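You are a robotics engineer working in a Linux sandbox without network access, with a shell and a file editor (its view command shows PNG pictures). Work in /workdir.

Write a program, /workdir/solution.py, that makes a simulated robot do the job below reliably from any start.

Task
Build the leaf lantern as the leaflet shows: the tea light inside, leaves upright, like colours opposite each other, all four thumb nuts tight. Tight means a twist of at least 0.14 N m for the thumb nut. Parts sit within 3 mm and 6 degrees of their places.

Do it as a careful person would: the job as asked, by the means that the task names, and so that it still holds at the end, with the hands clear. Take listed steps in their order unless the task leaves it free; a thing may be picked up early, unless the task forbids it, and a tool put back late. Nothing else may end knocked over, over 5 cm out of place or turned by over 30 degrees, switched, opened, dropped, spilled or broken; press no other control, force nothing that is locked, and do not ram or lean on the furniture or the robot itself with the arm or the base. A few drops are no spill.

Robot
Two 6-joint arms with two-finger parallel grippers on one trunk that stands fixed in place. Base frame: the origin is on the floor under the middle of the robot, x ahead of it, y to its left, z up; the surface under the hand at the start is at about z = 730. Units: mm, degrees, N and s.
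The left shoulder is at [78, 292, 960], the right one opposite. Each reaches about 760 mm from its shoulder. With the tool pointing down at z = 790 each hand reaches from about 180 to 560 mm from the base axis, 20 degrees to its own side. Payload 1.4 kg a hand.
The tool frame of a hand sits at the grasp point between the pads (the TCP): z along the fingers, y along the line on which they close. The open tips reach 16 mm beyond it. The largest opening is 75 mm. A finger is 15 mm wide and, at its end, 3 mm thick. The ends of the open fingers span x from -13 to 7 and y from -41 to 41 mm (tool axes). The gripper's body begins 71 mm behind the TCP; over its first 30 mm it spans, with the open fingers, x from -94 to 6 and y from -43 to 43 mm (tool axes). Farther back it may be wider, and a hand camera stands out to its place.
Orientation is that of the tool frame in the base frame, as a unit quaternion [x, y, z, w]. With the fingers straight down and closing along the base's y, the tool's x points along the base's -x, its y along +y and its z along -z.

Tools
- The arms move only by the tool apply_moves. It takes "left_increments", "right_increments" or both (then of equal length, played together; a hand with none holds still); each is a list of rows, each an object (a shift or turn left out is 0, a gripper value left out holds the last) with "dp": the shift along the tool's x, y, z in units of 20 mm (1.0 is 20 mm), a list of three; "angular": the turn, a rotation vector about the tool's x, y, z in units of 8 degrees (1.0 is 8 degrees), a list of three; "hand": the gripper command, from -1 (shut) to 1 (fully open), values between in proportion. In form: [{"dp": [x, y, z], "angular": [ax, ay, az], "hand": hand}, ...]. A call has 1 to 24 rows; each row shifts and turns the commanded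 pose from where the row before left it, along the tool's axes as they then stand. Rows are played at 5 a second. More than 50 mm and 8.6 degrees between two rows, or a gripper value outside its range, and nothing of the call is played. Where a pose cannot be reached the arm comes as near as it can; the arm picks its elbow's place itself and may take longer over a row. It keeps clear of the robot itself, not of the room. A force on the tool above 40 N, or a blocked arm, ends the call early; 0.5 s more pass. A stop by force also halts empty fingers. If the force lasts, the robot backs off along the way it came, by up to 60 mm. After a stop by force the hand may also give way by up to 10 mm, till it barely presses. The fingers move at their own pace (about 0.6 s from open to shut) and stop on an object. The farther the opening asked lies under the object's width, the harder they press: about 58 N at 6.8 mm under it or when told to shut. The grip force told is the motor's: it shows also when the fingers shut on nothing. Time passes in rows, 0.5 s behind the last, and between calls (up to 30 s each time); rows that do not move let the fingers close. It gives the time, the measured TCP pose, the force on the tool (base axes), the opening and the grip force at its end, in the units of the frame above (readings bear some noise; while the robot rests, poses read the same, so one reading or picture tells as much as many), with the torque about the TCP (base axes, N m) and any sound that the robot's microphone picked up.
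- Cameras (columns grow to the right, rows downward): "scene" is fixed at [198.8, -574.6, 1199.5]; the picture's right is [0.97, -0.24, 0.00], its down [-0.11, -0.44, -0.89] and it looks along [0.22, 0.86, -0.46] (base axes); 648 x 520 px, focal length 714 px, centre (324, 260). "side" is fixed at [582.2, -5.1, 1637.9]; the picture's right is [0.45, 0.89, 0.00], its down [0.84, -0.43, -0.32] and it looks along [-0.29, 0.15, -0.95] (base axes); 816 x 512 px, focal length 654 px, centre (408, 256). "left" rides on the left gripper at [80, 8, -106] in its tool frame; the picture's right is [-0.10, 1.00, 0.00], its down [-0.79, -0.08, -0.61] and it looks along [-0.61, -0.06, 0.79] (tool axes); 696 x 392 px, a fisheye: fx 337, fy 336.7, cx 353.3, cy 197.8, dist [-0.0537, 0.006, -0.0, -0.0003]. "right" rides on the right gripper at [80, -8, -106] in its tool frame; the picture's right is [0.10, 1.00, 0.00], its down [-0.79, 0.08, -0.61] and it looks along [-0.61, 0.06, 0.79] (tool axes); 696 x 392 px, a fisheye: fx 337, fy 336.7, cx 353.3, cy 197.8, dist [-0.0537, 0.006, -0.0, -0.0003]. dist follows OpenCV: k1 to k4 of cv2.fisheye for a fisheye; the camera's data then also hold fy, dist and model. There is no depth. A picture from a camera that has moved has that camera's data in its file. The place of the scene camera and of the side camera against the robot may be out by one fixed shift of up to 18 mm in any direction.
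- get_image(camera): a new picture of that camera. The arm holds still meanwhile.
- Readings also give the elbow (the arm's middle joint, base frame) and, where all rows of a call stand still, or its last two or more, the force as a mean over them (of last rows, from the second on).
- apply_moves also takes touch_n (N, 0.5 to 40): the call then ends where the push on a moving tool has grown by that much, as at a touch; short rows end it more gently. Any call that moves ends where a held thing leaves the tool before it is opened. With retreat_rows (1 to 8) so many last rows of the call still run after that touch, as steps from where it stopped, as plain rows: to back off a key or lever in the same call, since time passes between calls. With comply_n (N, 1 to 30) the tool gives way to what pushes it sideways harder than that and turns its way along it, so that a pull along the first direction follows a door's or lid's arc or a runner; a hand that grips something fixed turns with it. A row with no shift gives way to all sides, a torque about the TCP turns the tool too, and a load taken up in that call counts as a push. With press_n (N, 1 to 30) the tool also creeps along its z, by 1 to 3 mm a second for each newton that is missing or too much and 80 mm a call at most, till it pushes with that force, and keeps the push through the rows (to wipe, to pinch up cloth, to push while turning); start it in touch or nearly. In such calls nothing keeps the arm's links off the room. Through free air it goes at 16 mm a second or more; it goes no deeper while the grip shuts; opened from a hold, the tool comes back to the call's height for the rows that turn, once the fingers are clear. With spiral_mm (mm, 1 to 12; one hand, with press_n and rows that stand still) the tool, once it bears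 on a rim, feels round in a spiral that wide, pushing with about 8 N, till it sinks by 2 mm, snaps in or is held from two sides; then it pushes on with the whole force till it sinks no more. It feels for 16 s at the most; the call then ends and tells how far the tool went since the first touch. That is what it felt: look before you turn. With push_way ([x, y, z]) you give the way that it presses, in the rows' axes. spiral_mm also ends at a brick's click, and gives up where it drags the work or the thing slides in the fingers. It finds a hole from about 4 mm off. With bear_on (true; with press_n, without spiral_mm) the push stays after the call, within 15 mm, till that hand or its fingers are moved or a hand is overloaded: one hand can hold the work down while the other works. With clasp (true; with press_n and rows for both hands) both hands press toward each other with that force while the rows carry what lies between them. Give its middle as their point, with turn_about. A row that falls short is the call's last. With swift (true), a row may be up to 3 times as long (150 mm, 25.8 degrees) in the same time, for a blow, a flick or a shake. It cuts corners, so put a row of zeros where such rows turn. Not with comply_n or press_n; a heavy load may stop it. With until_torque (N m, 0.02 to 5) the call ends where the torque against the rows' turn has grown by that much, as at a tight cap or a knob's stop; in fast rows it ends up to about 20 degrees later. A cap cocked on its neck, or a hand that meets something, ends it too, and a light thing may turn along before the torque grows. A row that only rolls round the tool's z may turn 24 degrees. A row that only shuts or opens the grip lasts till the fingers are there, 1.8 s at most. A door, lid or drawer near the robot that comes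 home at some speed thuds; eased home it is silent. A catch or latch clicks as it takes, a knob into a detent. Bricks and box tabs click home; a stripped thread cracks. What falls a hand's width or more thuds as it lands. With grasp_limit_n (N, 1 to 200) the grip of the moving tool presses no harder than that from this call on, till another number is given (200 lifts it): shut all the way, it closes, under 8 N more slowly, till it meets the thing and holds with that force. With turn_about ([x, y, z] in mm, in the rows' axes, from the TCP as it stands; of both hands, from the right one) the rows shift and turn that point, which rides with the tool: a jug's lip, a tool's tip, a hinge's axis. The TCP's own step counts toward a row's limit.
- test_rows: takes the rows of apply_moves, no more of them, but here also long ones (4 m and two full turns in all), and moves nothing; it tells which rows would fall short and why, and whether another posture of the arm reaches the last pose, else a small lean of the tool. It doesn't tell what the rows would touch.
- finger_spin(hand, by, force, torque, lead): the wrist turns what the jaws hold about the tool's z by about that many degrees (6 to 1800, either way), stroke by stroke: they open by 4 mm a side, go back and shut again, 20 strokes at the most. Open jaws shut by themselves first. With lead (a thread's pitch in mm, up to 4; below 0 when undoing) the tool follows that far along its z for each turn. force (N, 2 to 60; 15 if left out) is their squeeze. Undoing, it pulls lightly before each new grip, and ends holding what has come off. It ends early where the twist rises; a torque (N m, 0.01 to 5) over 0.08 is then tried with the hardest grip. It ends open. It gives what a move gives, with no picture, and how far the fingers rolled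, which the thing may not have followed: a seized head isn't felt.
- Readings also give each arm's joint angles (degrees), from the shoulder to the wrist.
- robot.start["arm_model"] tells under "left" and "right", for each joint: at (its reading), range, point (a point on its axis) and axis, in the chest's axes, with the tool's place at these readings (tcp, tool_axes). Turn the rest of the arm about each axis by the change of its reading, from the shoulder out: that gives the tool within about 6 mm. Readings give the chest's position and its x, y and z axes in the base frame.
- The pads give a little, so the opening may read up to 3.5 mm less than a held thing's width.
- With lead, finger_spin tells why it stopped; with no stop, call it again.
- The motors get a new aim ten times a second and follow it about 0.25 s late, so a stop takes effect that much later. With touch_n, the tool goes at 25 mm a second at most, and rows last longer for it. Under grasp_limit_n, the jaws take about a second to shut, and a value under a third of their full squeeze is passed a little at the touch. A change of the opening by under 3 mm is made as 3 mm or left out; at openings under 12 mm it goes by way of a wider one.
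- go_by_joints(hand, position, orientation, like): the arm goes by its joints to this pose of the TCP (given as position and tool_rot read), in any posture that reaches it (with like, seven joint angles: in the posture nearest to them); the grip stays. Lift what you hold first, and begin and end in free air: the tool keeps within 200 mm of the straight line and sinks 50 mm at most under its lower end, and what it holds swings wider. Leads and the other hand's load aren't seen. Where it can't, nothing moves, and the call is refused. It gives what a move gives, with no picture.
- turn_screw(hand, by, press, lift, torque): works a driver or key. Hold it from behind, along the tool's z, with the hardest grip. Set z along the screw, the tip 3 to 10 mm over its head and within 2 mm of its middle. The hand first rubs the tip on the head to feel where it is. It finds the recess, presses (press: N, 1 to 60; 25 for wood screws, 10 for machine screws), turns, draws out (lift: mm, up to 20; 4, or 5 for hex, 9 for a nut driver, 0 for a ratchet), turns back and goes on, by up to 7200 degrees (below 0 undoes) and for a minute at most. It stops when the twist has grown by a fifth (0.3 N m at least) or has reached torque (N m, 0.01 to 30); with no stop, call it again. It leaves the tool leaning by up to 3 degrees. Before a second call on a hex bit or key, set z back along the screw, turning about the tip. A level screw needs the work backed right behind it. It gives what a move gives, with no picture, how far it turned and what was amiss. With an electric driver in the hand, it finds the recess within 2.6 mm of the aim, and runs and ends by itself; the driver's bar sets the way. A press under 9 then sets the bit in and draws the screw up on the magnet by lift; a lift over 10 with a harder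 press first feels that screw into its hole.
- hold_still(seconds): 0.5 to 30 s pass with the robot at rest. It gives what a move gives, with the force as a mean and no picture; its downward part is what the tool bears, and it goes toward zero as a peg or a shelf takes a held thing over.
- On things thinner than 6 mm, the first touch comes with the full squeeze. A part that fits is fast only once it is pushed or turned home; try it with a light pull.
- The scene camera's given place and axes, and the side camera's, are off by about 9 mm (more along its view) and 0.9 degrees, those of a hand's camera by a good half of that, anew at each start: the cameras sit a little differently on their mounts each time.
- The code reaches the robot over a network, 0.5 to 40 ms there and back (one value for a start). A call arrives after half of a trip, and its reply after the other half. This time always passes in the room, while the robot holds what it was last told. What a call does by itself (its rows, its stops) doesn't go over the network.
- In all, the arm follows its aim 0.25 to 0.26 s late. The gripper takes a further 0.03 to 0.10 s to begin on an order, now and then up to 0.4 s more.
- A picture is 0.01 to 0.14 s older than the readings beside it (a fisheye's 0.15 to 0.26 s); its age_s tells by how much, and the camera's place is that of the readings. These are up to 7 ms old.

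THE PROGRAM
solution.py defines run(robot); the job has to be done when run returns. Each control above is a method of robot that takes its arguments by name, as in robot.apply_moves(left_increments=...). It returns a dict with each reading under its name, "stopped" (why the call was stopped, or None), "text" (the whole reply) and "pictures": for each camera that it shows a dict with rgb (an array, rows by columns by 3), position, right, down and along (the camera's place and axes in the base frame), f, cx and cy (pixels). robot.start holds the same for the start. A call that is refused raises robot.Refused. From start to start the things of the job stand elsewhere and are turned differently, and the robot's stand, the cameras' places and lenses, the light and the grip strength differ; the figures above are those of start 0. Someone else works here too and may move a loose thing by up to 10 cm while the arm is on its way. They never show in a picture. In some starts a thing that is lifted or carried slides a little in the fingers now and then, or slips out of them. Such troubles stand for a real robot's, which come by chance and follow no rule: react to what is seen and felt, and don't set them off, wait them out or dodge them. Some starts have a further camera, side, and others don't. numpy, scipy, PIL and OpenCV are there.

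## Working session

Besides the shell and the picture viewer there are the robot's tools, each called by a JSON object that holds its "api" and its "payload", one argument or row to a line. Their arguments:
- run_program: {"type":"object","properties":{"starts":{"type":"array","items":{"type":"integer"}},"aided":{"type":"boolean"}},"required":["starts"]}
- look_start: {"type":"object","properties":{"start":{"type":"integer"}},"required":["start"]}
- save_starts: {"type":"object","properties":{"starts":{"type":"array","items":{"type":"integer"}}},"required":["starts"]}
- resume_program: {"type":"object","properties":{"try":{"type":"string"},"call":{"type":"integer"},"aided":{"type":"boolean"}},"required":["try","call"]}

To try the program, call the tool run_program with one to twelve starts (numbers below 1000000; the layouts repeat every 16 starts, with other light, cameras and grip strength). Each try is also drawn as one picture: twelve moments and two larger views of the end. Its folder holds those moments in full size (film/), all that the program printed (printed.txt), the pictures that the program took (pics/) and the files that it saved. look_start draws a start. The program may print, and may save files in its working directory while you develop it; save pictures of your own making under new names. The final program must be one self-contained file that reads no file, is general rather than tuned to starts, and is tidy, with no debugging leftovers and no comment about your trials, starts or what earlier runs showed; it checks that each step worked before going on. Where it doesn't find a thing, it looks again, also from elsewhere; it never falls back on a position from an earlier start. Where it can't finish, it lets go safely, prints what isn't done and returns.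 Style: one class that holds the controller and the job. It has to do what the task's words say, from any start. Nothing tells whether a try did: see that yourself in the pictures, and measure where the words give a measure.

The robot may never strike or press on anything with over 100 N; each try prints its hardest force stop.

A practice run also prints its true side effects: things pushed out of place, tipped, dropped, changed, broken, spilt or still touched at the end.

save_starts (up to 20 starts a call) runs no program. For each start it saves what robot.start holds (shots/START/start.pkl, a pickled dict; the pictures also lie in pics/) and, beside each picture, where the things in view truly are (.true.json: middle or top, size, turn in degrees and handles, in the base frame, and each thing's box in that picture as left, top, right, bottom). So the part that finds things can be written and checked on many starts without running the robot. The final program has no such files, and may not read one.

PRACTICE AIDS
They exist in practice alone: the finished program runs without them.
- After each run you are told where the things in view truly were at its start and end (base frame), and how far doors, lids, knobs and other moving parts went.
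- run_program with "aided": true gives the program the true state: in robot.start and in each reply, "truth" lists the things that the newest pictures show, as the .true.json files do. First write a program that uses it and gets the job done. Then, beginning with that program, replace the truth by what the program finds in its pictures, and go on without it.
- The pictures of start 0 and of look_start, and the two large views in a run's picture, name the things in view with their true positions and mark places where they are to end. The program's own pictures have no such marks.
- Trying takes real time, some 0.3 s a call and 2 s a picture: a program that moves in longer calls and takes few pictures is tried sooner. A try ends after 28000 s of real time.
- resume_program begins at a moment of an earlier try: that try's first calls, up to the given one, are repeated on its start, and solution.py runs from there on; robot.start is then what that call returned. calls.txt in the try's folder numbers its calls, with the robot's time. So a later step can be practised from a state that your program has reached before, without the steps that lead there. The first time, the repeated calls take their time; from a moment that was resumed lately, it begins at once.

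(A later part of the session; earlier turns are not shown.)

```bash
cd /workdir; cat src/i_nuts.py src/j_job.py src/f_survey.py dev/x12.py dev/xlib.py dev/x8.py dev/x11.py
```

```text
    # ------------------------------------------------------------------------ turning the nuts

    def rod_axis(self, name, height=None):
        """A frame on the rod that bears the nut, square with the base, at the nut's foot or at that height."""
        x, y, z = self.parts[name].local[:3, 3]
        return self.where("base") @ pose([50 * np.sign(x), 50 * np.sign(y), height or max(z, NUT_DOWN + 1.5)])

    def on_nut(self, plan, yaw):
        """Pose of the hand on the nut. In the course of a stroke it draws the lantern back by as much as that has crept."""
        return shifted(self.rod_axis(plan.name), (plan.first - yaw) * plan.pull) @ upright([0, 0, 0], yaw) @ plan.grip

    def round_rod(self, plan, first, last, step):
        """Aims that take the hand round the nut from the first yaw to the last."""
        return [self.reading_for(plan.hand, self.on_nut(plan, yaw)) for yaw in np.linspace(first, last, int(abs(last - first) / step) + 2)]

    def stroke(self, plan, first, last, press=2):
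        """Turns the gripped nut, with the command press mm too low. Returns the twist beyond what is read while it runs free."""
        part, twists = self.parts[plan.name], self.twists[plan.name]
        self.run_rows(plan.hand, [shifted(aim, -press * Z) for aim in self.round_rod(plan, first, last, 12)], rest=2, swing=12.4, swift=True)
        self.turned[plan.name] += (first - last) / 360
        part.local = pose([*50 * np.sign(part.local[:2, 3]), max(part.local[2, 3] - PITCH * (first - last) / 360, NUT_DOWN)], part.local[:3, :3])
        twists.append(self.reply[plan.hand + "_torque"][2])
        return twists[-1] - np.median(twists)

    def take_nut(self, plan, look=True):
        """Closes the fingers on a nut that is on its rod."""
        if look:
            if not self.watch(plan.hand, plan.name, (8, 4, 2)):
                self.lose(plan.name, "is not on its rod")
            if length(twist_between(self.on_nut(plan, plan.first), self.where(plan.hand))[:3]) > 6:
                self.correct(plan.hand, self.on_nut(plan, plan.first), pace=12)
                self.watch(plan.hand, plan.name)
        plan.pull = np.clip(plan.anchor - self.rod_axis(plan.name)[:3, 3], -4, 4) * [1, 1, 0] / (plan.first - plan.last)
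        self.steer(plan.hand, self.on_nut(plan, plan.first), 1.4)
        self.set_opening(plan.hand, 0, grasp_limit_n=FULL_SQUEEZE if plan.pin is None else NUT_SQUEEZE)
        if abs(self.width(plan.hand) - self.parts[plan.name].kind.width) > 3:
            self.bar(plan.hand, self.on_nut(plan, plan.first), "has missed the thumb nut")

    def leave_nut(self, plan, yaw):
        """Takes the push and the twist off the nut, and opens the fingers."""
        self.go(plan.hand, self.on_nut(plan, yaw + 2), rest=0)
        self.set_opening(plan.hand, self.arms[plan.hand].release)

    def start_nut(self, hand, name, seat):
        """Gives the nut that has just been set on its rod a first turn, and leaves it there."""
        part, yaw = self.parts[name], yaw_of(seat.frame)
        plan = SimpleNamespace(name=name, hand=hand, grip=inverse(part.local), first=yaw, pull=0)
        vars(part).update(seated(seat))
        self.twists[name], self.turned[name], self.arms[hand].load = [], 0.0, None
        self.stroke(plan, yaw, yaw - seat.sweep, 3)
        self.leave_nut(plan, yaw - seat.sweep)
        if not self.watch(hand, name):
            self.lose(name, "has not stayed on its rod")
        self.back_off(hand)

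    def pin_down(self, hand, pin):
        """Presses the closed fingertips on the roof, so that the lantern does not turn with a nut."""
        spot, self.arms[hand].release = inverse(self.where("base")) @ pin, 0
        self.watch(hand, "roof", (8, 4, 2))
        self.steer(hand, self.where("base") @ spot, 2.5)
        self.run_rows(hand, [shifted(self.arms[hand].aim, -9 * Z)], pace=4)
        for _ in range(3):
            if self.reply[hand + "_force"][2] < 9:
                self.run_rows(hand, [shifted(self.arms[hand].aim, -3 * Z)])

    def come_to_nut(self, name, pinned):
        """Brings one hand over the nut, and the other one onto the roof or out of the way. Returns the plan for the strokes."""
        plan = self.plan_strokes(name, pinned)
        hand, helper = plan.hand, OTHER[plan.hand]
        self.arms[hand].release, self.arms[helper].watching = 34, False
        above = shifted(self.on_nut(plan, plan.first), 25 * Z)
        self.make_room(hand, [self.on_nut(plan, yaw) for yaw in np.linspace(plan.first, plan.last, 5)], 34)
        self.travel(hand, above, 34)
        if plan.pin is not None:
            self.travel(helper, shifted(plan.pin, 20 * Z), 0, clearance=4)
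            self.travel(hand, above, 34, clearance=4)
            self.pin_down(helper, plan.pin)
        return plan

    def swing_back(self, plan, yaw):
        self.run_rows(plan.hand, self.round_rod(plan, yaw, plan.first, 14), swing=15, swift=True)

    def run_down(self, name):
        """Runs a nut down its rod in long strokes, until it is near the roof."""
        if self.turned[name] > FREE_TURNS - 0.1:
            return
        plan = self.come_to_nut(name, False)
        while True:
            self.take_nut(plan)
            last = max(plan.last, plan.first - 360 * (FREE_TURNS - self.turned[name]))
            if self.stroke(plan, plan.first, last) > 0.15:
                self.turned[name] = FREE_TURNS
            self.leave_nut(plan, last)
            if self.turned[name] > FREE_TURNS - 0.1:
                return self.back_off(plan.hand)
            self.swing_back(plan, last)

    def tighten(self, name):
        """Turns a nut on in small steps, feeling the twist after each, until it is tight."""
        plan = self.come_to_nut(name, True)
        press, felt = 11 if plan.pin is None else 2, [0.0]
        for count in range(int(4 * 360 / (plan.first - plan.last))):
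            self.take_nut(plan, count % 2 == 0 or plan.pin is None)
            yaw, tight = plan.first, False
            while yaw > plan.last and not tight:
                step = min(9 if felt[-1] < 0.2 else 3, yaw - plan.last)
                felt.append(self.stroke(plan, yaw, yaw - step, press))
                yaw, tight = yaw - step, felt[-1] > 1.3 * TIGHT or min(felt[-2:]) > TIGHT or min(felt[-5:]) > 0.8 * TIGHT
            self.leave_nut(plan, yaw)
            if tight:
                for hand in HANDS:
                    self.back_off(hand)
                self.watch(plan.hand, name)
                return
            self.swing_back(plan, yaw)
        raise self.Trouble("the thumb nut does not come tight")

    # ------------------------------------------------------------------------ the job

    def attempt(self, step, *arguments):
        """Does a step; after any trouble, frees the hands from the work and begins the step anew."""
        for tries in range(1, TRIES + 1):
            try:
                if tries > 1:
                    self.recover()
                return step(*arguments)
            except self.Trouble:
                if tries == TRIES:
                    raise

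    def recover(self):
        for hand, arm in self.arms.items():
            if arm.load == "base":
                self.put_lantern_down(hand)
            if not arm.load and self.width(hand) < arm.release - 3:
                self.set_opening(hand, arm.release)
            self.back_off(hand)
            arm.aim = self.reading(hand)

    def find_missing(self):
        for name in list(self.missing):
            self.search(name)

    def waiting(self, names):
        """Those of the parts that are not yet built in."""
        return [name for name in names if name not in self.family("base")]

    def install(self, names, seat):
        """Builds one of these parts in at the seat, unless one is there. Returns its name."""
        self.find_missing()
        for name in names:
            if name in self.family("base") and length(self.offset(name, seat)[:2]) < 10:
                return name
        hand, name = self.fetch(self.waiting(names), seat)
        seat = self.insert(hand, name, seat)
        if name in NUTS:
            self.start_nut(hand, name, seat)
        else:
            self.let_go(hand, name, seat)
        return name

    def fasten(self, seat, tight):
        name = self.install(NUTS, seat)
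        self.run_down(name)
        if tight:
            self.tighten(name)

    def clear_site(self):
        """Moves what lies in the way of the base, or would be too close beside the lantern to be taken."""
        self.find_missing()
        moving = length(self.site - self.where("base")).max() > 15
        for name in [arm.load for arm in self.arms.values() if arm.load]:
            self.set_aside(name)
        for name in self.loose():
            if moving and self.in_lane([name], self.site) or self.ease(name, self.where(name), self.surroundings(name, self.site)) > 14:
                self.set_aside(name)

    def bring_to(self, site, move, within):
        """Moves the base in that way until it is within so many mm and degrees of the site."""
        for _ in range(5):
            if np.abs(twist_between(site, self.where("base"))).max() > within:
                move(site)

    def build(self):
        """The steps of the leaflet. Yields the name of each before it is done."""
        yield "the tea light"
        self.survey()
        self.site = self.choose_site()
        if "light" in self.parts and self.plan("light", LIGHT_SEAT, 15).hand:
            self.attempt(self.install, ["light"], LIGHT_SEAT)
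        self.attempt(self.clear_site)
        self.attempt(self.bring_to, self.site, self.drag_base, 11)
        self.attempt(self.install, ["light"], LIGHT_SEAT)
        yield "the posts"
        for place_for_post in POST_SEATS:
            self.attempt(self.install, POSTS, place_for_post)
        yield "the panes"
        first = self.attempt(self.install, PANES, PANE_SEATS[0])
        alike = [name for name in PANES if (name in self.red) == (first in self.red)]
        for place_for_pane in PANE_SEATS[1:3]:
            self.attempt(self.install, [name for name in PANES if name not in alike], place_for_pane)
        self.attempt(self.install, alike, PANE_SEATS[3])
        yield "the roof"
        self.attempt(self.install, ["roof"], ROOF_PLACE)
        yield "the thumb nuts"
        for tight, place_for_nut in product((False, True, True), NUT_SEATS):
            self.attempt(self.fasten, place_for_nut, tight)
        yield "the dome"
        self.parts["base"].kind = KINDS["lantern"]
        self.attempt(self.bring_to, pose(MAT), self.carry_lantern, 2)
        self.attempt(self.install, ["dome"], DOME_SEAT)

    def stand_down(self):
        """Puts down what the hands hold, and takes them clear of the work."""
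        self.recover()
        for arm in self.arms.values():
            if arm.load:
                self.set_aside(arm.load)
        for hand in HANDS:
            self.park(hand)

    def work(self):
        begun = []
        try:
            for step in self.build():
                begun.append(step)
            print("The lantern is built.")
        except (self.Trouble, self.robot.Refused) as trouble:
            print(f"The lantern is not finished: {begun[-1]} and all after that are not done, because {trouble}.")
        with suppress(self.Trouble, self.robot.Refused):
            if "base" in self.parts:
                self.attempt(self.stand_down)

    # ------------------------------------------------------------------------ getting to know the place

    def calibrate_camera(self, hand, views):
        """Finds how the camera sits on the hand from the fingers, the only thing that stays dark in all views."""
        view = self.develop(hand, dict(views[0].lens, rgb=np.max([view.rgb for view in views], 0)))
        self.arms[hand].mount = inverse(self.reading(hand)) @ camera_pose(views[-1].lens)
        parts, self.parts = self.parts, {}
        self.add(hand, shape([]), np.eye(4))
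        self.add("fingers", shape([("edge", parts[hand].form.edges)], dark=True), np.eye(4), hand)
        self.fit([view], {"fingers": (np.eye(4), np.diag(np.square([3.5] * 3 + [0.35] * 3)))}, ["fingers"], (25, 16, 8, 4, 2))
        fingers, self.parts = self.parts["fingers"], parts
        if fingers.support > 0.8:
            self.arms[hand].mount = inverse(fingers.local) @ self.arms[hand].mount
        return fingers.support > 0.8

    def lay_out(self, board):
        """Makes this pose of the board the origin of the job's frame."""
        for arm in self.arms.values():
            arm.stand = inverse(board) @ arm.stand
        self.note(self.reply)
        self.add("board", board_shape(), np.eye(4))
        self.add("room", room_shape(), np.eye(4))
        self.add("platform", platform_shape(), inverse(board))
        self.add("base", base_shape(), pose(MAT), slack=FLAT)
        for k in range(4):
            self.add(f"post{k}", post_shape(), pose([-50, 150 + 55 * k, 0]), slack=[0.5, 0.5, 0.05, 0.2, 0.2, 1.5])
            self.add(f"pane{k}", pane_shape(), nudged(RACK_SLOTS[k].frame, [0, 0, 0, -2, 0, 0]), slack=[1.5, 0.7, 0.05, 1.5, 0.05, 0.7])
            for name in (f"post{k}", f"pane{k}"):
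                self.parts[name].rest = self.parts[name].local
        for name in ("roof", "dome", "light", *NUTS):
            self.add(name, KINDS[name.rstrip("0123")].form, np.eye(4))
            self.missing[name] = self.parts.pop(name)

    def lock_on(self, view):
        """Fits a view whose pose is still rough. Returns whether the board fits."""
        hand, landmarks = view.hand, ["board", "base", *(f"post{k}" for k in range(4))]
        prior = self.expected(hand)
        best = (0.0, prior[0])
        for start in (prior[0], inverse(self.spot_board(view)[1]) @ prior[0]):
            for reaches in ((24, 16, 10, 6), ()):
                self.parts[hand].local = start
                if reaches:
                    self.fit([view], {hand: prior}, ["board"], reaches)
                self.fit([view], {hand: prior}, landmarks, (12, 8, 5, 3, 2))
                agreement = sum(self.parts[name].support * self.parts[name].marks for name in landmarks)
                if agreement > best[0] and self.parts["board"].support > 0.7:
                    best = (agreement, self.parts[hand].local)
        self.parts[hand].local = best[1]
        if best[0] > 60:
            self.fit([view], {hand: prior}, landmarks, (2,))
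            self.learn(hand, *prior)
        return best[0] > 60

    def get_bearings(self, hand, shots):
        """Finds where the arm stands against the board from pairs of a reply and a view. Returns the views that fit."""
        self.note(shots[-1][0])
        if not self.calibrate_camera(hand, [view for _, view in shots]):
            return []
        views = []
        if "board" not in self.parts:
            spotted = []
            for reply, view in shots:
                self.note(reply)
                spotted.append(self.spot_board(view))
            self.lay_out(max(spotted, key=lambda entry: entry[0])[1])
        for last in (False, True):
            self.arms[hand].spread = np.diag(ARM_DOUBT ** 2) / (9 if last else 1)
            for reply, view in shots:
                self.note(reply)
                if self.lock_on(view) and last:
                    views.append(self.freeze(copy(view)))
                    self.parts["platform"].local = self.arms[hand].stand
        return views

    def survey(self):
        """Calibrates both hands, and finds the board and all that lies on it."""
        shots = {hand: [] for hand in HANDS}
        for hand in HANDS:
            self.run_rows(hand, [mirrored(hand, *REST)], 75)
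        for vantages in (VANTAGES[:7], VANTAGES[7:]):
            views = {}
            for hand in HANDS:
                for vantage in vantages:
                    self.run_rows(hand, [mirrored(hand, *vantage)])
                    shots[hand].append((self.reply, self.snap(hand)))
                views[hand] = self.get_bearings(hand, shots[hand])
                self.run_rows(hand, [mirrored(hand, *REST)])
            if min(map(len, views.values())) >= 4:
                views = views["left"] + views["right"]
                if all([self.locate(name, views, False) for name in list(self.missing)]) or len(shots["left"]) == len(VANTAGES):
                    self.study(views, ["base", *POSTS, *PANES])
                    self.red = set(sorted(PANES, key=lambda name: self.redness(name, views))[2:])
                    return
        raise self.Trouble("the cameras on the hands do not find the work board")
def job(s):
    s.survey(); rng=np.random.default_rng(int(s.reply['clock']*1000)+int(abs(s.reply['left_force'][0])*100))
    pl=s.where('platform')
    for k,name in enumerate(('pane3','pane2')):
        spot=upright([*place(pl,[rng.uniform(330,430),-150-120*k+rng.uniform(-20,20),0])[:2],60],rng.uniform(0,180))
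        tgt=seat(spot,hover=30,parent=None); p=s.plan(name,tgt)
        if not p.hand: print('noplan',name); continue
        print(name,'roll %.0f'%np.degrees(np.arcsin(p.grip[2,1])),end=' ')
        try:
            b=s.arms['right'].stand.copy()
            s.pick(p.hand,name,p.grip); print('w',s.width(p.hand),'sup %.2f'%s.parts[name].support,twist_between(squared(p.grip),inverse(s.parts[name].local)).round(0),end=' ')
            s.travel(p.hand,p.goal); s.watch(p.hand,name); print('sup %.2f'%s.parts[name].support,end='; ')
            s.arms[p.hand].load=None; s.set_opening(p.hand,20)
            try: s.lose(name,'dropped')
            except s.Trouble: pass
            s.back_off(p.hand)
        except s.Trouble as e: print('TROUBLE',e,end='; '); s.recover()
    s.mark('dropped')
    for name in list(s.missing):
        for hand,goal in s.viewpoints(s.missing[name].lost_at)[:4]:
            with suppress(s.Trouble): s.view_from(hand,goal)
    s.mark('looked')
run=guarded(job)

PARK={'left':pointing([270,420,960]),'right':pointing([270,-420,960])}
def survey(s):
    for h in HANDS: s.run_rows(h,[PARK[h]],75)
    for h in HANDS:
        sg=SIDE[h]; shots=[]
        for T in (pointing([310,sg*150,950],-sg*10,12),pointing([340,sg*110,930],-sg*35,20),pointing([350,sg*30,940],sg*5,8)):
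            s.run_rows(h,[T]); shots.append((s.reply,s.snap(h)))
        log('cal',s.calibrate_camera(h,[v for _,v in shots]))
        for r,v in shots:
            s.note(r)
            if 'board' not in s.parts:
                sc,B=s.spot_board(v); log('board',sc,B[:3,3],yaw_of(B)); s.move_origin(B); s.lay_out_kit()
            log('lock',s.lock_on(v),s.arms[h].offsets,twist_between(np.eye(4),inverse(s.arms[h].stand)))
        for T in (pointing([20,sg*70,190],-sg*85,15),pointing([-10,sg*20,170],-sg*45,10),pointing([-20,0,190],sg*20,20)):
            if s.reach(h,[T])>5: s.go(h,T); s.look([h],['base'],(10,6,3,2))
        s.run_rows(h,[PARK[h]])
def from_truth(s):
    s.add('platform',platform_shape(),s.arms['right'].stand)
    tr=s.robot.start['truth']; P=[t['centre'] for t in tr if t['name']=='grooved post']
    o=np.array([P[0][0]+50,min(p[1] for p in P)-150,739]); k=0; s.origin=o
    for t in tr:
        p=np.r_[(t['centre']-o)[:2],0]
        if t['name']=='thumb nut': s.add(f'nut{k}',nut_shape(),upright(p),slack=FLAT*[1,1,1,1,1,.01]); k+=1
        for n,m,f in(('battery tea light','light',light_shape),('lantern dome','dome',dome_shape)):
            if t['name']==n: s.add(m,f(),upright(p),slack=FLAT*[1,1,1,1,1,.01])
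        if t['name']=='lantern roof': s.add('roof',roof_shape(),upright(p,t['yaw']),slack=FLAT)

def lose(s,name): s.attach(name,None)
LanternBuilder.lose=lose
SIDES=[((50,0),90),((0,50),0),((0,-50),0),((-50,0),90)]
SEATS={'light':upright([0,0,12]),'roof':upright([0,0,111]),'dome':upright([0,0,111+ROOF_HEIGHT-DOME_PLUG])}
for k,c in enumerate((1,2,0,3)): SEATS[f'post{k}']=upright([*CORNERS[c],SEAT])
for k in range(4): SEATS[f'pane{k}']=upright([*SIDES[k][0],SEAT],SIDES[k][1])
def do(s,name):
    k=kind_of(name); hover=120 if name=='light' else k.entry+10
    P=s.plan(name,s.where('base')@SEATS[name],hover)
    if P is None: return print('noplan',name,end='; ')
    seat=lambda: s.where('base')@SEATS[name]@P.turn
    work=[seat()@pose(z*Z)@P.grip for z in(0,hover/2,hover)]; o=OTHER[P.hand]
    s.arms[o].watching=False; s.stand_by(o,work+[shifted(s.where(name)@P.grip,z*Z) for z in(0,60)]); s.pick(P.hand,name,P.grip)
    s.insert(P.hand,name,seat,hover); s.offset(name,seat()); s.let_go(P.hand,name,'base'); s.offset(name,seat()); s.parts[name].rest=SEATS[name]@P.turn; s.mark(name)

@guarded
def run(s):
    s.work()
TRIES=4
Dropper.odds=dict(light=.6,post=.7,nut=1)
_vp=LanternBuilder.viewpoints
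Dropper.viewpoints=lambda s,p:_vp(s,p)[:8]
def job(s):
    def go(*a):
        try: s.attempt(*a)
        except s.Trouble as e:
            print('GIVEUP',end=' '); log('** GIVEUP')
            for n in list(s.missing): del s.missing[n]; gone.append(n)
            if s.handled in s.parts and s.handled not in s.family('base'): gone.append(s.handled)
            s.attempt(s.stand_down)
    gone=[]
    s.survey(); s.site=s.choose_site()
    if "light" in s.parts and s.plan("light", LIGHT_SEAT, 15).hand: go(s.install,['light'],LIGHT_SEAT)
    s.attempt(s.clear_site); s.attempt(s.bring_to,s.site,s.drag_base,11)
    if 'light' not in gone: go(s.install,['light'],LIGHT_SEAT)
    for k,p in enumerate(POST_SEATS): go(s.install,[n for n in POSTS if n not in gone],p)
    for p in NUT_SEATS[1:3]: go(s.install,[n for n in NUTS if n not in gone],p)
run=guarded(job,Dropper)
```

```bash
cd /workdir; cat src/d_vision.py src/e_find.py
```

```text
    # ------------------------------------------------------------------------ seeing

    def add(self, name, form, local, parent=None, slack=None):
        self.parts[name] = SimpleNamespace(kind=KINDS.get(name.rstrip("0123")), form=form, local=local, parent=parent, rest=None, slack=slack,
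                                           spread=np.zeros((6, 6)), support=0.0, marks=0.0, haunts=[], lost_at=local[:3, 3])

    def chain(self, name):
        while name:
            yield name
            name = self.parts[name].parent

    def family(self, name):
        """The part and all that moves with it."""
        return [other for other in self.parts if name in self.chain(other)]

    def where(self, name):
        frame = np.eye(4)
        for link in self.chain(name):
            frame = self.parts[link].local @ frame
        return frame

    def attach(self, name, parent):
        """From now on the part moves with that parent."""
        part = self.parts[name]
        part.local, part.parent = inverse(self.where(parent)) @ self.where(name), parent

    def eye(self, view):
        return self.where(view.hand) @ self.arms[view.hand].mount if view.hand else view.eye

    def silhouette(self, view, names, margin):
        """The pixels that these parts cover, with a margin."""
        covered = np.zeros(view.inside.shape, np.uint8)
        for name in names:
            for body in self.parts[name].form.solids:
                points = place(inverse(self.eye(view)) @ self.where(name), body.points)
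                points = (points[:, None, None] + np.linspace(0, 1, 5)[:, None] * (points[:, None] - points[:, None, None])).reshape(-1, 3)
                points = points[points[:, 2] > 0.3 * length(points)]
                if len(points) > 2:
                    cv2.fillConvexPoly(covered, cv2.convexHull(project(view.lens, points).astype(np.int32)), 1)
        return cv2.dilate(covered, np.ones((2 * margin + 1,) * 2)) > 0

    def freeze(self, view):
        """Keeps a view good for later, when its hand has moved on."""
        view.inside = (cv2.erode(view.inside.astype(np.uint8), np.ones((7, 7))) > 0) & ~self.silhouette(view, HANDS, 3)
        view.eye, view.hand = self.eye(view), None
        return view

    @staticmethod
    def develop(hand, picture):
        rgb = picture["rgb"].astype(np.float32)
        rows, columns = np.indices(rgb.shape[:2])
        inside = np.hypot(columns - picture["cx"], rows - picture["cy"]) < 0.99 * picture["f"]
        inside[:3], inside[-3:], inside[:, :3], inside[:, -3:] = False, False, False, False
        return SimpleNamespace(hand=hand, lens=picture, rgb=rgb, inside=inside)

    def in_sight(self, view, points, through=None):
        """Pixels of the points, and which of them the picture shows, if it could see through that part."""
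        eye = self.eye(view)
        pixels = project(view.lens, place(inverse(eye), points))
        height, width = view.inside.shape
        cells = np.clip(pixels.round().astype(int), 0, [width - 1, height - 1])
        shown = view.inside[cells[:, 1], cells[:, 0]]
        for name, part in self.parts.items():
            if name in HANDS and not view.hand or name == through:
                continue
            frame = inverse(self.where(name))
            rest = np.nonzero(shown)[0]
            local, origin = place(frame, points[rest]), place(frame, eye[:3, 3])
            blocked = hidden(part.form, origin, local, -0.4)
            if name in HANDS:
                near = length(local) < 40
                blocked |= ~near & hidden(part.form, origin, local, 1.5)
            shown[rest[blocked]] = False
        return pixels, shown

    def match(self, view, names, reach):
        """Pairs the samples on the outlines of these parts with edges found within reach pixels."""
        eye = self.eye(view)
        rows, owners = [], []
        for name in names:
            frame, form = self.where(name), self.parts[name].form
            points, tangents, outward, dark = outline(form, place(inverse(frame), eye[:3, 3]))
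            rows.append(np.hstack([points, place(frame, points), tangents @ frame[:3, :3].T, outward @ frame[:3, :3].T, dark[:, None]]))
            owners += [name] * len(points)
        rows, owners = np.vstack(rows), np.array(owners)
        pixels, shown = self.in_sight(view, rows[:, 3:6])
        local, points, tangents, outward, dark = np.split(rows[shown], [3, 6, 9, 12], 1)
        pixels, owners, dark = pixels[shown], owners[shown], dark[:, 0] > 0
        if not len(pixels):
            return None
        along, outside = (project(view.lens, place(inverse(eye), points + 0.2 * way)) - pixels for way in (tangents, outward))
        density = np.minimum(length(along) / 0.2, 1.0)
        along = unit(along)
        across = along[:, ::-1] * [1, -1]
        across[(across * outside).sum(1) < 0] *= -1
        crease = length(outward) == 0

        # A crease close beside another edge would be mistaken for it.
        a, b = cKDTree(pixels).query_pairs(max(3.5, min(reach, 6)), output_type="ndarray").T
        beside = (np.abs((along[a] * along[b]).sum(1)) > 0.9) & (np.abs(((pixels[a] - pixels[b]) * across[a]).sum(1)) > 0.6)
        crowded = np.zeros(len(pixels), bool)
        crowded[a[beside]] = crowded[b[beside]] = True

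        steps = np.arange(-reach - 1.25, reach + 1.3, 0.5)
        profile = 0
        for slide in (-0.8, 0, 0.8):
            spots = (pixels[:, None] + steps[:, None] * across[:, None] + slide * along[:, None]).astype(np.float32)
            profile = profile + cv2.remap(view.rgb, spots, None, cv2.INTER_CUBIC, borderMode=cv2.BORDER_REPLICATE) / 3
        light = (np.maximum(profile, 0) / 255) ** 2.2
        change = profile[:, 3:] - profile[:, :-3]
        slope, contrast = length(light[:, 3:] - light[:, :-3]), length(change)[:, 1:-1]
        offsets = (steps[3:] + steps[:-3])[1:-1] / 2
        peak = (slope[:, 1:-1] >= slope[:, :-2]) & (slope[:, 1:-1] > slope[:, 2:])
        brighter = np.maximum(change[..., 0], change[..., 0] - change[..., 2])[:, 1:-1] > 0
        peak &= np.where((dark & ~crease)[:, None], brighter | (contrast < 15), True)
        peak &= np.where((dark & crease)[:, None], contrast < 60, True)
        score = peak * np.sqrt(contrast) * np.exp(-0.5 * (offsets / reach) ** 2)
        index, best = np.arange(len(pixels)), score.argmax(1)
        low, top, high = (slope[index, best + k] for k in range(3))
        offset = offsets[best] + 0.25 * (low - high) / np.minimum(low - 2 * top + high, -1e-9)
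        strength = np.where(score.max(1) > 0, contrast[index, best], 0)
        usable = ~(crease & crowded)
        weight = usable * (strength > 5) * density * np.minimum(strength / 20, 1) ** 2
        return SimpleNamespace(view=view, owners=owners, local=local, across=across, weight=weight, telling=usable * density * ~crease,
                               pixels=pixels + np.clip(offset, -reach - 1, reach + 1)[:, None] * across)

    def misfit(self, marks, free):
        """Distances from the outlines to their edges, in pixels, and how they change with the free poses."""
        eye = self.eye(marks.view)
        points = np.zeros_like(marks.local)
        links = {}
        for name in set(marks.owners):
            own = marks.owners == name
            points[own] = place(self.where(name), marks.local[own])
            for link in self.chain(name):
                links[link] = links.get(link, 0) + own
        links[marks.view.hand] = links.get(marks.view.hand, 0) - np.ones(len(points))
        pixels = project(marks.view.lens, place(inverse(eye), points + np.vstack([np.zeros(3), 0.01 * np.eye(3)])[:, None]))
        errors = ((pixels - marks.pixels) * marks.across).sum(-1)
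        gradient = (errors[1:] - errors[0]).T / 0.01
        jacobian = np.zeros((len(points), len(free), 6))
        for slot, name in enumerate(free):
            if name in links:
                frame = self.where(name)
                pull = gradient @ frame[:3, :3] * links[name][:, None]
                jacobian[:, slot] = np.hstack([pull, np.radians(np.cross(place(inverse(frame), points), pull))])
        return errors[0], jacobian.reshape(len(points), -1)

    def fit(self, views, priors, names, reaches):
        """Moves parts and hands until the outlines of the named parts lie on the edges in the pictures.

        priors gives, for each one that may move, its likeliest pose and the covariance of that."""
        stiffness = block_diag(*[np.linalg.inv(spread) for _, spread in priors.values()])
        for reach in reaches:
            found = [marks for marks in (self.match(view, names, reach) for view in views) if marks]
            tolerance = max(0.5, reach / 4)
            for _ in range(3):
                normal = stiffness.copy()
                pull = stiffness @ np.concatenate([twist_between(mean, self.parts[name].local) for name, (mean, _) in priors.items()])
                for marks in found:
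                    errors, jacobian = self.misfit(marks, priors)
                    weight = marks.weight / (1 + (errors / tolerance) ** 2) ** 1.5 / (1.5 * tolerance) ** 2
                    normal += jacobian.T @ (jacobian * weight[:, None])
                    pull += jacobian.T @ (weight * errors)
                for name, step in zip(priors, np.linalg.solve(normal, -pull).reshape(-1, 6)):
                    self.parts[name].local = nudged(self.parts[name].local, step)
        spread = np.linalg.inv(normal)
        for slot, name in enumerate(priors):
            self.parts[name].spread = spread[6 * slot:6 * slot + 6, 6 * slot:6 * slot + 6]
        agreed = [(marks, (np.abs(self.misfit(marks, priors)[0]) < 1.0) & (marks.weight > 0)) for marks in found]
        for name in names:
            part = self.parts[name]
            part.marks = sum((marks.telling * (marks.owners == name)).sum() for marks in found)
            part.support = sum((marks.telling * good * (marks.owners == name)).sum() for marks, good in agreed) / max(part.marks, 1e-9)
        return found

    def snap(self, hand):
        return self.develop(hand, self.robot.get_image(camera=hand)["pictures"][hand])

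    def study(self, views, names, reaches=(6, 3, 2), slack=None):
        """Fits the hands and the named parts to the views, and teaches the arms' models what that shows."""
        hands = [view.hand for view in views if view.hand]
        priors = {hand: self.expected(hand) for hand in hands}
        for name in names:
            part = self.parts[name]
            give = (slack or {}).get(name, part.slack)
            held = part.parent in HANDS
            priors[name] = (part.local if part.rest is None else part.rest,
                            carried_spread(inverse(part.local) @ pose(PAD) if held else np.eye(4), give))
        found = self.fit(views, priors, ["board", *names], reaches)
        if self.parts["board"].support < 0.65 and self.follow_board(views, priors, names):
            priors.update({hand: self.expected(hand) for hand in hands})
            found = self.fit(views, priors, ["board", *names], reaches)
        if self.parts["board"].support > 0.55:
            for hand in hands:
                self.learn(hand, *priors[hand])
        return found

    def follow_board(self, views, priors, names):
        """The board lies loose on the table. Where it fits badly, sees whether it has slid, and returns whether so."""
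        board, before = self.parts["board"], self.parts["board"].support
        if board.marks < 40:
            return False
        kept = {name: copy(part) for name, part in self.parts.items()}
        self.note(self.reply)
        self.fit(views, {"board": (board.local, np.diag(np.square([8, 8, 0.3, 0.1, 0.1, 1.5])))}, ["board"], (24, 16, 10, 6, 3, 2))
        slide = inverse(upright([*board.local[:2, 3], 0], yaw_of(board.local)))
        slid = board.support > max(0.75, before + 0.2) and np.diag(board.spread)[:2].max() < 1
        for name, part in kept.items():
            vars(self.parts[name]).update(vars(part))
        if slid:
            for arm in self.arms.values():
                arm.stand = slide @ arm.stand
            self.parts["platform"].local = slide @ self.parts["platform"].local
            self.note(self.reply)
            for name in names:
                self.parts[name].local = priors[name][0]
        return slid

    def agreement(self, name):
        """Share of the outlines of a part and its family that lay on edges at the last fit, and how much of them was in sight."""
        parts = [self.parts[other] for other in self.family(name)]
        marks = sum(part.marks for part in parts)
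        return sum(part.support * part.marks for part in parts) / max(marks, 1e-9), marks

    def regain(self, views, name, guesses):
        """Tries other poses for a part that fits badly. Returns whether one was clearly better."""
        part = self.parts[name]
        spread = carried_spread(inverse(part.local) @ pose(PAD) if part.parent in HANDS else np.eye(4), 3 * np.array(part.slack))
        best, before = (self.agreement(name)[0] + 0.1, part.local), part.local
        for guess in guesses:
            part.local = guess
            self.fit(views, {name: (guess, spread)}, self.family(name), (8, 4, 2))
            share, marks = self.agreement(name)
            if share > max(best[0], 0.55) and marks > 20:
                best = (share, part.local)
        part.local = best[1]
        return part.local is not before

    # ------------------------------------------------------------------------ finding things

    def plan_view(self, view, frame, half_x, half_y, cell):
        """The picture laid onto the level plane of the frame, and where that plane can be seen."""
        xs, ys = np.arange(-half_x, half_x + cell / 2, cell), np.arange(-half_y, half_y + cell / 2, cell)
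        grid = np.stack(np.broadcast_arrays(xs[:, None], ys, 0.0), -1)
        pixels = project(view.lens, place(inverse(self.eye(view)) @ frame, grid)).astype(np.float32)
        seen = cv2.remap(view.inside.astype(np.uint8), pixels, None, cv2.INTER_NEAREST) > 0
        return SimpleNamespace(rgb=cv2.remap(view.rgb, pixels, None, cv2.INTER_LINEAR), inside=seen, pixels=pixels, grid=grid, cell=cell, frame=frame)

    @staticmethod
    def materials(view):
        """Where a view shows wood, the green mat, black, white or brass, judged against the wood."""
        red, green, blue = np.moveaxis(2.2 * np.log(cv2.GaussianBlur(view.rgb, (0, 0), 0.7) + 4), -1, 0)
        tones = np.stack([green, green - red, blue - green], -1)
        warm = view.inside & (tones[..., 1] < -0.2) & (view.rgb[..., 0] > 100)
        if warm.sum() < 50:
            warm = np.ones_like(warm)
        level, greener, bluer = np.moveaxis(tones - np.median(tones[warm], 0), -1, 0)
        kinds = {"wood": (level > -0.8) & (np.abs(greener) < 0.25) & (np.abs(bluer) < 0.5),
                 "mat": (level < -0.7) & (greener > 0.22) & (bluer < 0.45),
                 "black": (level < -1.3) & (greener > 0.15) & (bluer >= 0.45) | (level < -2.4) & (bluer > 0.1),
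                 "white": (level > -0.6) & (greener > 0.15) & (bluer > 0.25) | (level > 0.55) & (bluer > 0.1),
                 "brass": (bluer < -0.35) & (greener < 0.3)}
        return {kind: (found & view.inside).astype(np.float32) for kind, found in kinds.items()}

    @staticmethod
    def best_square(plan, layers, yaws):
        """The place and yaw at which square bands (map, from, to) are best filled, and how well."""
        reach = int(1.42 * max(outer for _, _, outer in layers) / plan.cell)
        offsets = np.stack(np.meshgrid(*[np.arange(-reach, reach + 1) * plan.cell] * 2, indexing="ij"), -1)
        best = (-1.0, None)
        for yaw in yaws:
            distance = np.abs(offsets @ turn(Z * yaw)[:2, :2]).max(-1)
            score = 1.0
            for layer, inner, outer in layers:
                band = ((distance >= inner) & (distance < outer)).astype(np.float32)
                filled, seen = (cv2.filter2D(image, -1, band / band.sum(), borderType=cv2.BORDER_CONSTANT)
                                for image in (layer, plan.inside.astype(np.float32)))
                score = score * np.maximum(filled, 0) / (seen + 0.15) * 1.15
            cell = np.unravel_index(score.argmax(), score.shape)
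            if score[cell] > best[0]:
                best = (score[cell], plan.frame @ upright(plan.grid[cell], yaw))
        return best

    def spot_board(self, view):
        """Score and pose of the board, as far as the pose of the view's hand is right."""
        plan = self.plan_view(self.freeze(copy(view)), self.arms[view.hand].stand @ upright([450, 0, BOARD_TOP]), 300, 400, 4)
        kinds = self.materials(plan)
        score, middle = self.best_square(plan, [(kinds["mat"] + kinds["black"], 0, 70), (kinds["mat"], 70, 93), (kinds["wood"], 100, 120)],
                                         range(-20, 21, 4))
        return score, middle @ pose(-MAT * [1, 1, 0])

    def edge_map(self, views, frame, half_x, half_y):
        """Edges that the views agree on in the level plane of the frame, as complex numbers of twice their direction."""
        total, weights = 0j, 0.3
        for view in views:
            plan = self.plan_view(view, frame, half_x, half_y, CELL)
            detail = np.minimum(np.minimum(*(length(np.gradient(plan.pixels, axis=axis)) for axis in (0, 1))), 1.5)
            along_x, along_y = np.gradient(cv2.GaussianBlur(np.log(plan.rgb + 15), (0, 0), 0.8), axis=(0, 1))
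            slope = along_x + 1j * along_y
            weight = plan.inside * detail ** 2
            total = total + weight * (slope ** 2).sum(-1) / ((np.abs(slope) ** 2).sum(-1) + 0.05 ** 2)
            weights = weights + weight
        return total / weights, plan.grid

    def candidates(self, views, stance, centre, half_x, half_y):
        """Scores and poses, best first, at which a part might stand upright within that area."""
        edges, grid = self.edge_map(views, pose([*centre[:2], stance.height]), half_x + stance.radius, half_y + stance.radius)
        size = int(stance.radius / CELL) + 2
        scores = []
        for yaw in stance.yaws:
            points, tangents = (stance.edges[:, k:k + 3] @ turn(Z * yaw).T for k in (0, 3))
            stencil = np.zeros((2 * size + 1,) * 2, complex)
            np.add.at(stencil, tuple((points[:, :2] / CELL + size).round().astype(int).T), -(tangents @ [1, 1j, 0]) ** 2 / len(points))
            scores.append(sum(cv2.filter2D(np.float32(share(edges)), -1, share(stencil), borderType=cv2.BORDER_CONSTANT) for share in (np.real, np.imag)))
        score, yaw = np.max(scores, 0), np.array(stance.yaws)[np.argmax(scores, 0)]
        peaks = np.argwhere((score == cv2.dilate(score, np.ones((9, 9)))) & (score > 0.2))
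        found = [(score[i, j], upright(grid[i, j] + [*centre[:2], 0], yaw[i, j])) for i, j in peaks]
        return sorted(found, key=lambda entry: -entry[0])

    def evidence(self, view, material):
        """For each pixel: 1 where it shows this material on no known thing of it, -1 where nothing of it can be, else 0."""
        shows = self.materials(view)[material] > 0
        known = [name for name in self.parts if name not in HANDS]
        alike = [name for name in known if (self.parts[name].kind or KINDS["base"]).material == material and name != "room"]
        return np.float32(shows & ~self.silhouette(view, alike, 2)) - (~shows & view.inside & ~self.silhouette(view, known, 0))

    def fallen(self, kind, views):
        """Poses, best first, in which a part that has fallen anyhow would show its colour where the views do."""
        chance, ground = np.random.default_rng(0), self.skyline(0)
        maps = [cv2.GaussianBlur(self.evidence(view, kind.material), (0, 0), 1.2) for view in views]
        body = kind.skin[::len(kind.skin) // 150 + 1] - kind.middle

        def weight(points):
            total = 0
            for view, evidence in zip(views, maps):
                cells = np.clip(project(view.lens, place(inverse(view.eye), points)).round().astype(int), 0, np.array(evidence.shape[::-1]) - 1)
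                total = total + np.minimum(*(factor * evidence[cells[..., 1], cells[..., 0]] for factor in (1, 2)))
            return total

        def rested(trials):
            """Places, rotations and scores for rows of x, y, yaw, lean and spin, each let down onto what stands there."""
            rotations = Rotation.from_euler("ZXZ", trials[:, 2:], degrees=True).as_matrix().transpose(0, 2, 1)
            places = trials[:, None, :3] * [1, 1, 0]
            points = places + (body - unit(body)) @ rotations
            places[:, 0, 2] = (ground(points) - (body @ rotations)[..., 2]).max(1)
            return places[:, 0], rotations.transpose(0, 2, 1), weight(places + (kind.paint - kind.middle) @ rotations).mean(1)

        cells = np.mgrid[-BOARD[0] - 40:BOARD[0] + 60:4, -BOARD[1] - 60:BOARD[1] + 60:4, TABLE + 2:160:4].reshape(3, -1).T
        cells = cells[cells[:, 2] > ground(cells)]
        odds = np.maximum(weight(cells) - 1.2, 0) ** 3
        if not odds.any():
            return []
        count, free = 5000, not kind.small
        trials = np.c_[chance.choice(cells[:, :2], count, p=odds / odds.sum()), chance.uniform(0, 360, count), chance.choice(kind.leans, count), np.zeros(count)]
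        trials[::2, 3:] += free * chance.uniform(-1, 1, (count // 2, 2)) * [70, 20]
        trials[:, :2] -= Rotation.from_euler("ZXZ", trials[:, 2:], degrees=True).apply(chance.choice(kind.paint - kind.middle, count))[:, :2]
        scores = rested(trials)[2]
        for kept, rounds, step in ((1500, 8, 8), (500, 16, 4), (200, 30, 2)):
            order = np.argsort(-scores)[:kept]
            trials, scores = trials[order], scores[order]
            for _ in range(rounds):
                others = trials + step * chance.normal(size=(kept, 5)) * (chance.random((kept, 5)) < 0.5) * [0.7, 0.7, 1, free, 2 * free]
                better = (found := rested(others)[2]) > scores
                trials[better], scores[better] = others[better], found[better]
        frames = []
        for middle, rotation, score in sorted(zip(*rested(trials)), key=lambda entry: -entry[2]):
            frame = pose(middle, rotation) @ pose(-kind.middle)
            ends = place(frame, kind.middle + [[0, 0, -25], [0, 0, 25]])
            if score > 0.3 * scores.max() and all(length(ends - other).max() > 9 for other, _ in frames):
                frames.append((ends, frame))
        return [frame for _, frame in frames[:24]]

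    def settle(self, kind, frame):
        """Pose and slack of a part found in this pose: laid flat, where it is nearly so and on level ground."""
        lean = min(kind.leans, key=lambda lean: abs(lean - lean_of(frame)))
        axis = np.cross(Z, frame[:3, 2]) if 0 < lean < 180 else frame[:3, 0]
        rotation = turn(Z * np.degrees(np.arctan2(axis[1], axis[0]))) @ turn(X * lean)
        flat = pose(place(frame, kind.middle), rotation) @ pose(-kind.middle)
        points = place(flat, kind.skin)
        heights = self.skyline(0)(points[points[:, 2] < points[:, 2].min() + 1])
        if abs(lean - lean_of(frame)) < 4 and np.ptp(heights) == 0 and abs(points[:, 2].min() - heights[0]) < 10:
            return lying(None, shifted(flat, (heights[0] - points[:, 2].min()) * Z), (FLAT.reshape(2, 3) @ np.abs(rotation)).ravel())
        return lying(None, frame, PROPPED)

    def locate(self, name, views, anyhow=True):
        """Looks for a missing part in these views: where it has been, upright on the table, and lying anyhow. Returns whether it is found."""
        part, kind, taken = self.missing[name], self.missing[name].kind, self.skyline(2)
        frames = [frame for _, frame in self.candidates(views, kind.stance, [0, 0], *(BOARD + 25)) if taken(frame[:3, 3]) < 5] if kind.stance else []
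        frames = frames[:4] + (self.fallen(kind, views) if anyhow else [])
        guesses = [(0.12, haunt) for haunt in part.haunts] + [(0, self.settle(kind, frame)) for frame in frames]
        shows, self.parts[name], best = [self.materials(view)[kind.material] for view in views], part, (0.45, None)
        for bonus, guess in guesses:
            vars(part).update(guess)
            doubt = carried_spread(pose(kind.middle), np.multiply(part.slack, [3, 3, 3, 6, 6, 6]))
            self.fit(views, {name: (part.local, doubt)}, [name], (6, 4, 3, 2, 2))
            sights = [self.in_sight(view, place(self.where(name), kind.paint), name) for view in views]
            colours = np.concatenate([image[tuple(pixels[shown].round().astype(int).T[::-1])] for image, (pixels, shown) in zip(shows, sights)])
            score = part.support * part.marks / (part.marks + 8) * min(1, colours.sum() / (0.7 * len(colours) + 5)) + bonus
            if score > best[0]:
                best = (score, dict(guess, local=part.local, rest=part.local if part.slack is PROPPED else part.rest))
        if best[1] is None:
            del self.parts[name]
            return False
        vars(part).update(best[1])
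        del self.missing[name]
        return True

    def lose(self, name, reason):
        """Notes that a part's place is no longer known."""
        part = self.parts[name]
        if part.parent not in HANDS:
            part.haunts = [lying(part.parent, part.local, part.slack, part.rest)]
        if name != "base":
            part.lost_at = place(self.where(name), part.kind.middle)
            self.missing[name] = self.parts.pop(name)
        else:
            self.attach(name, None)
        raise self.Trouble(f"the {part.kind.title} {reason}")

    def viewpoints(self, point):
        """Hands and poses to look from: first round about the point, then all over the table."""
        skylines, near = [self.skyline(margin, floor=40) for margin in (10, 15)], []
        for bearing in (180, 100, 260, 140, 220):
            way = turn(Z * bearing) @ X
            options = [(self.strain(hand, goal, 0, 75, skylines), hand, goal) for hand in HANDS for distance, tilt in ((70, 0), (120, 12), (190, 28))
                       for goal in [pointing([*point[:2], 165] + distance * way, bearing + 180, tilt)]]
            cost, hand, goal = min(options, key=lambda option: option[0])
            if cost < np.inf:
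                near.append((hand, goal))
        return near + [(hand, self.true_pose(hand, mirrored(hand, *vantage))) for hand in HANDS for vantage in VANTAGES]

    def view_from(self, hand, goal):
        self.travel(hand, goal, 75)
        view = self.snap(hand)
        self.study([view], ["base"], (10, 6, 3, 2))
        return self.freeze(view)

    def search(self, name):
        """Looks for a missing part from one place after another."""
        views = []
        for hand, goal in self.viewpoints(self.missing[name].lost_at):
            with suppress(self.Trouble):
                views.append(self.view_from(hand, goal))
                if len(views) % 4 == 0 and self.locate(name, views):
                    return
        raise self.Trouble(f"the {self.missing[name].kind.title} is nowhere to be seen")

    def redness(self, name, views):
        """How much redder than green the leaf on a pane looks."""
        points, total, weights = place(self.where(name), [[x, 0, z] for x in range(-18, 19, 3) for z in range(36, 76, 3)]), 0.0, 1e-9
        for view in views:
            normal = self.where(name)[:3, 1]
            facing = unit(self.eye(view)[:3, 3] - points[0]) @ normal
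            pixels, shown = self.in_sight(view, points + 2 * np.sign(facing) * normal)
            red, green, _ = view.rgb[tuple(pixels[shown].round().astype(int).T[::-1])].T
            total, weights = total + facing ** 2 * ((red - green) / (red + green + 20)).sum(), weights + facing ** 2 * shown.sum()
        return total / weights
```

```bash
cd /workdir; cat dev/mk.sh; ls dev; ls runs/028_start43 runs/028_start43/film; cat runs/028_start43/printed.txt | cut -c1-400
```

```text
#!/bin/sh
# usage: mk.sh [dev experiment file]   (no argument: clean build)
cd /workdir
if [ -n "$1" ]; then cat $(ls src/[a-y]*.py | sort) dev/devmix.py "$@" > solution.py; else cat $(ls src/*.py | sort) > solution.py; fi
python -m py_compile solution.py
aik.py
arm.pkl
ba0.py
ba1.py
ba2.py
bp.py
crop.py
devmix.py
dry.py
ed.py
edge0.py
fd.py
feas.py
fing.py
fing2.py
ik_part.py
ins.py
l2.sh
ld.py
lg.sh
lib0.py
mat.py
meas.py
mk.sh
mont.py
nl.sh
off.py
p1.py
p2.py
reach.py
reach2.py
rp.py
show1.py
sv.py
t1.py
t2.py
t3.py
t4.py
t5.py
t6.py
tune.py
vis0.py
x1.py
x10.py
x11.py
x12.py
x2.py
x3.py
x4.py
x5.py
x6.py
x7.py
x8.py
x9.py
xlib.py
runs/028_start43:
calls.txt
film
film.png
log.txt
moves.pkl
pics
printed.txt
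solution.py
states.pkl

runs/028_start43/film:
00_0s.png
01_6s.png
02_12s.png
03_29s.png
04_34s.png
05_41s.png
06_41s.png
07_55s.png
08_70s.png
09_75s.png
10_81s.png
11_86s.png
survey 32; pane3 roll 17 w 2.6 sup 0.70 [ 1. -0. -2. -3.  0. -0.] TROUBLE the right hand did not get there: stopped in row 18 (right hand): the arm was blocked; the commanded pose is now the measured one; pane2 roll 7 TROUBLE the right hand finds no free way; dropped 48; looked 48; 143 s real, 32 cpu
```

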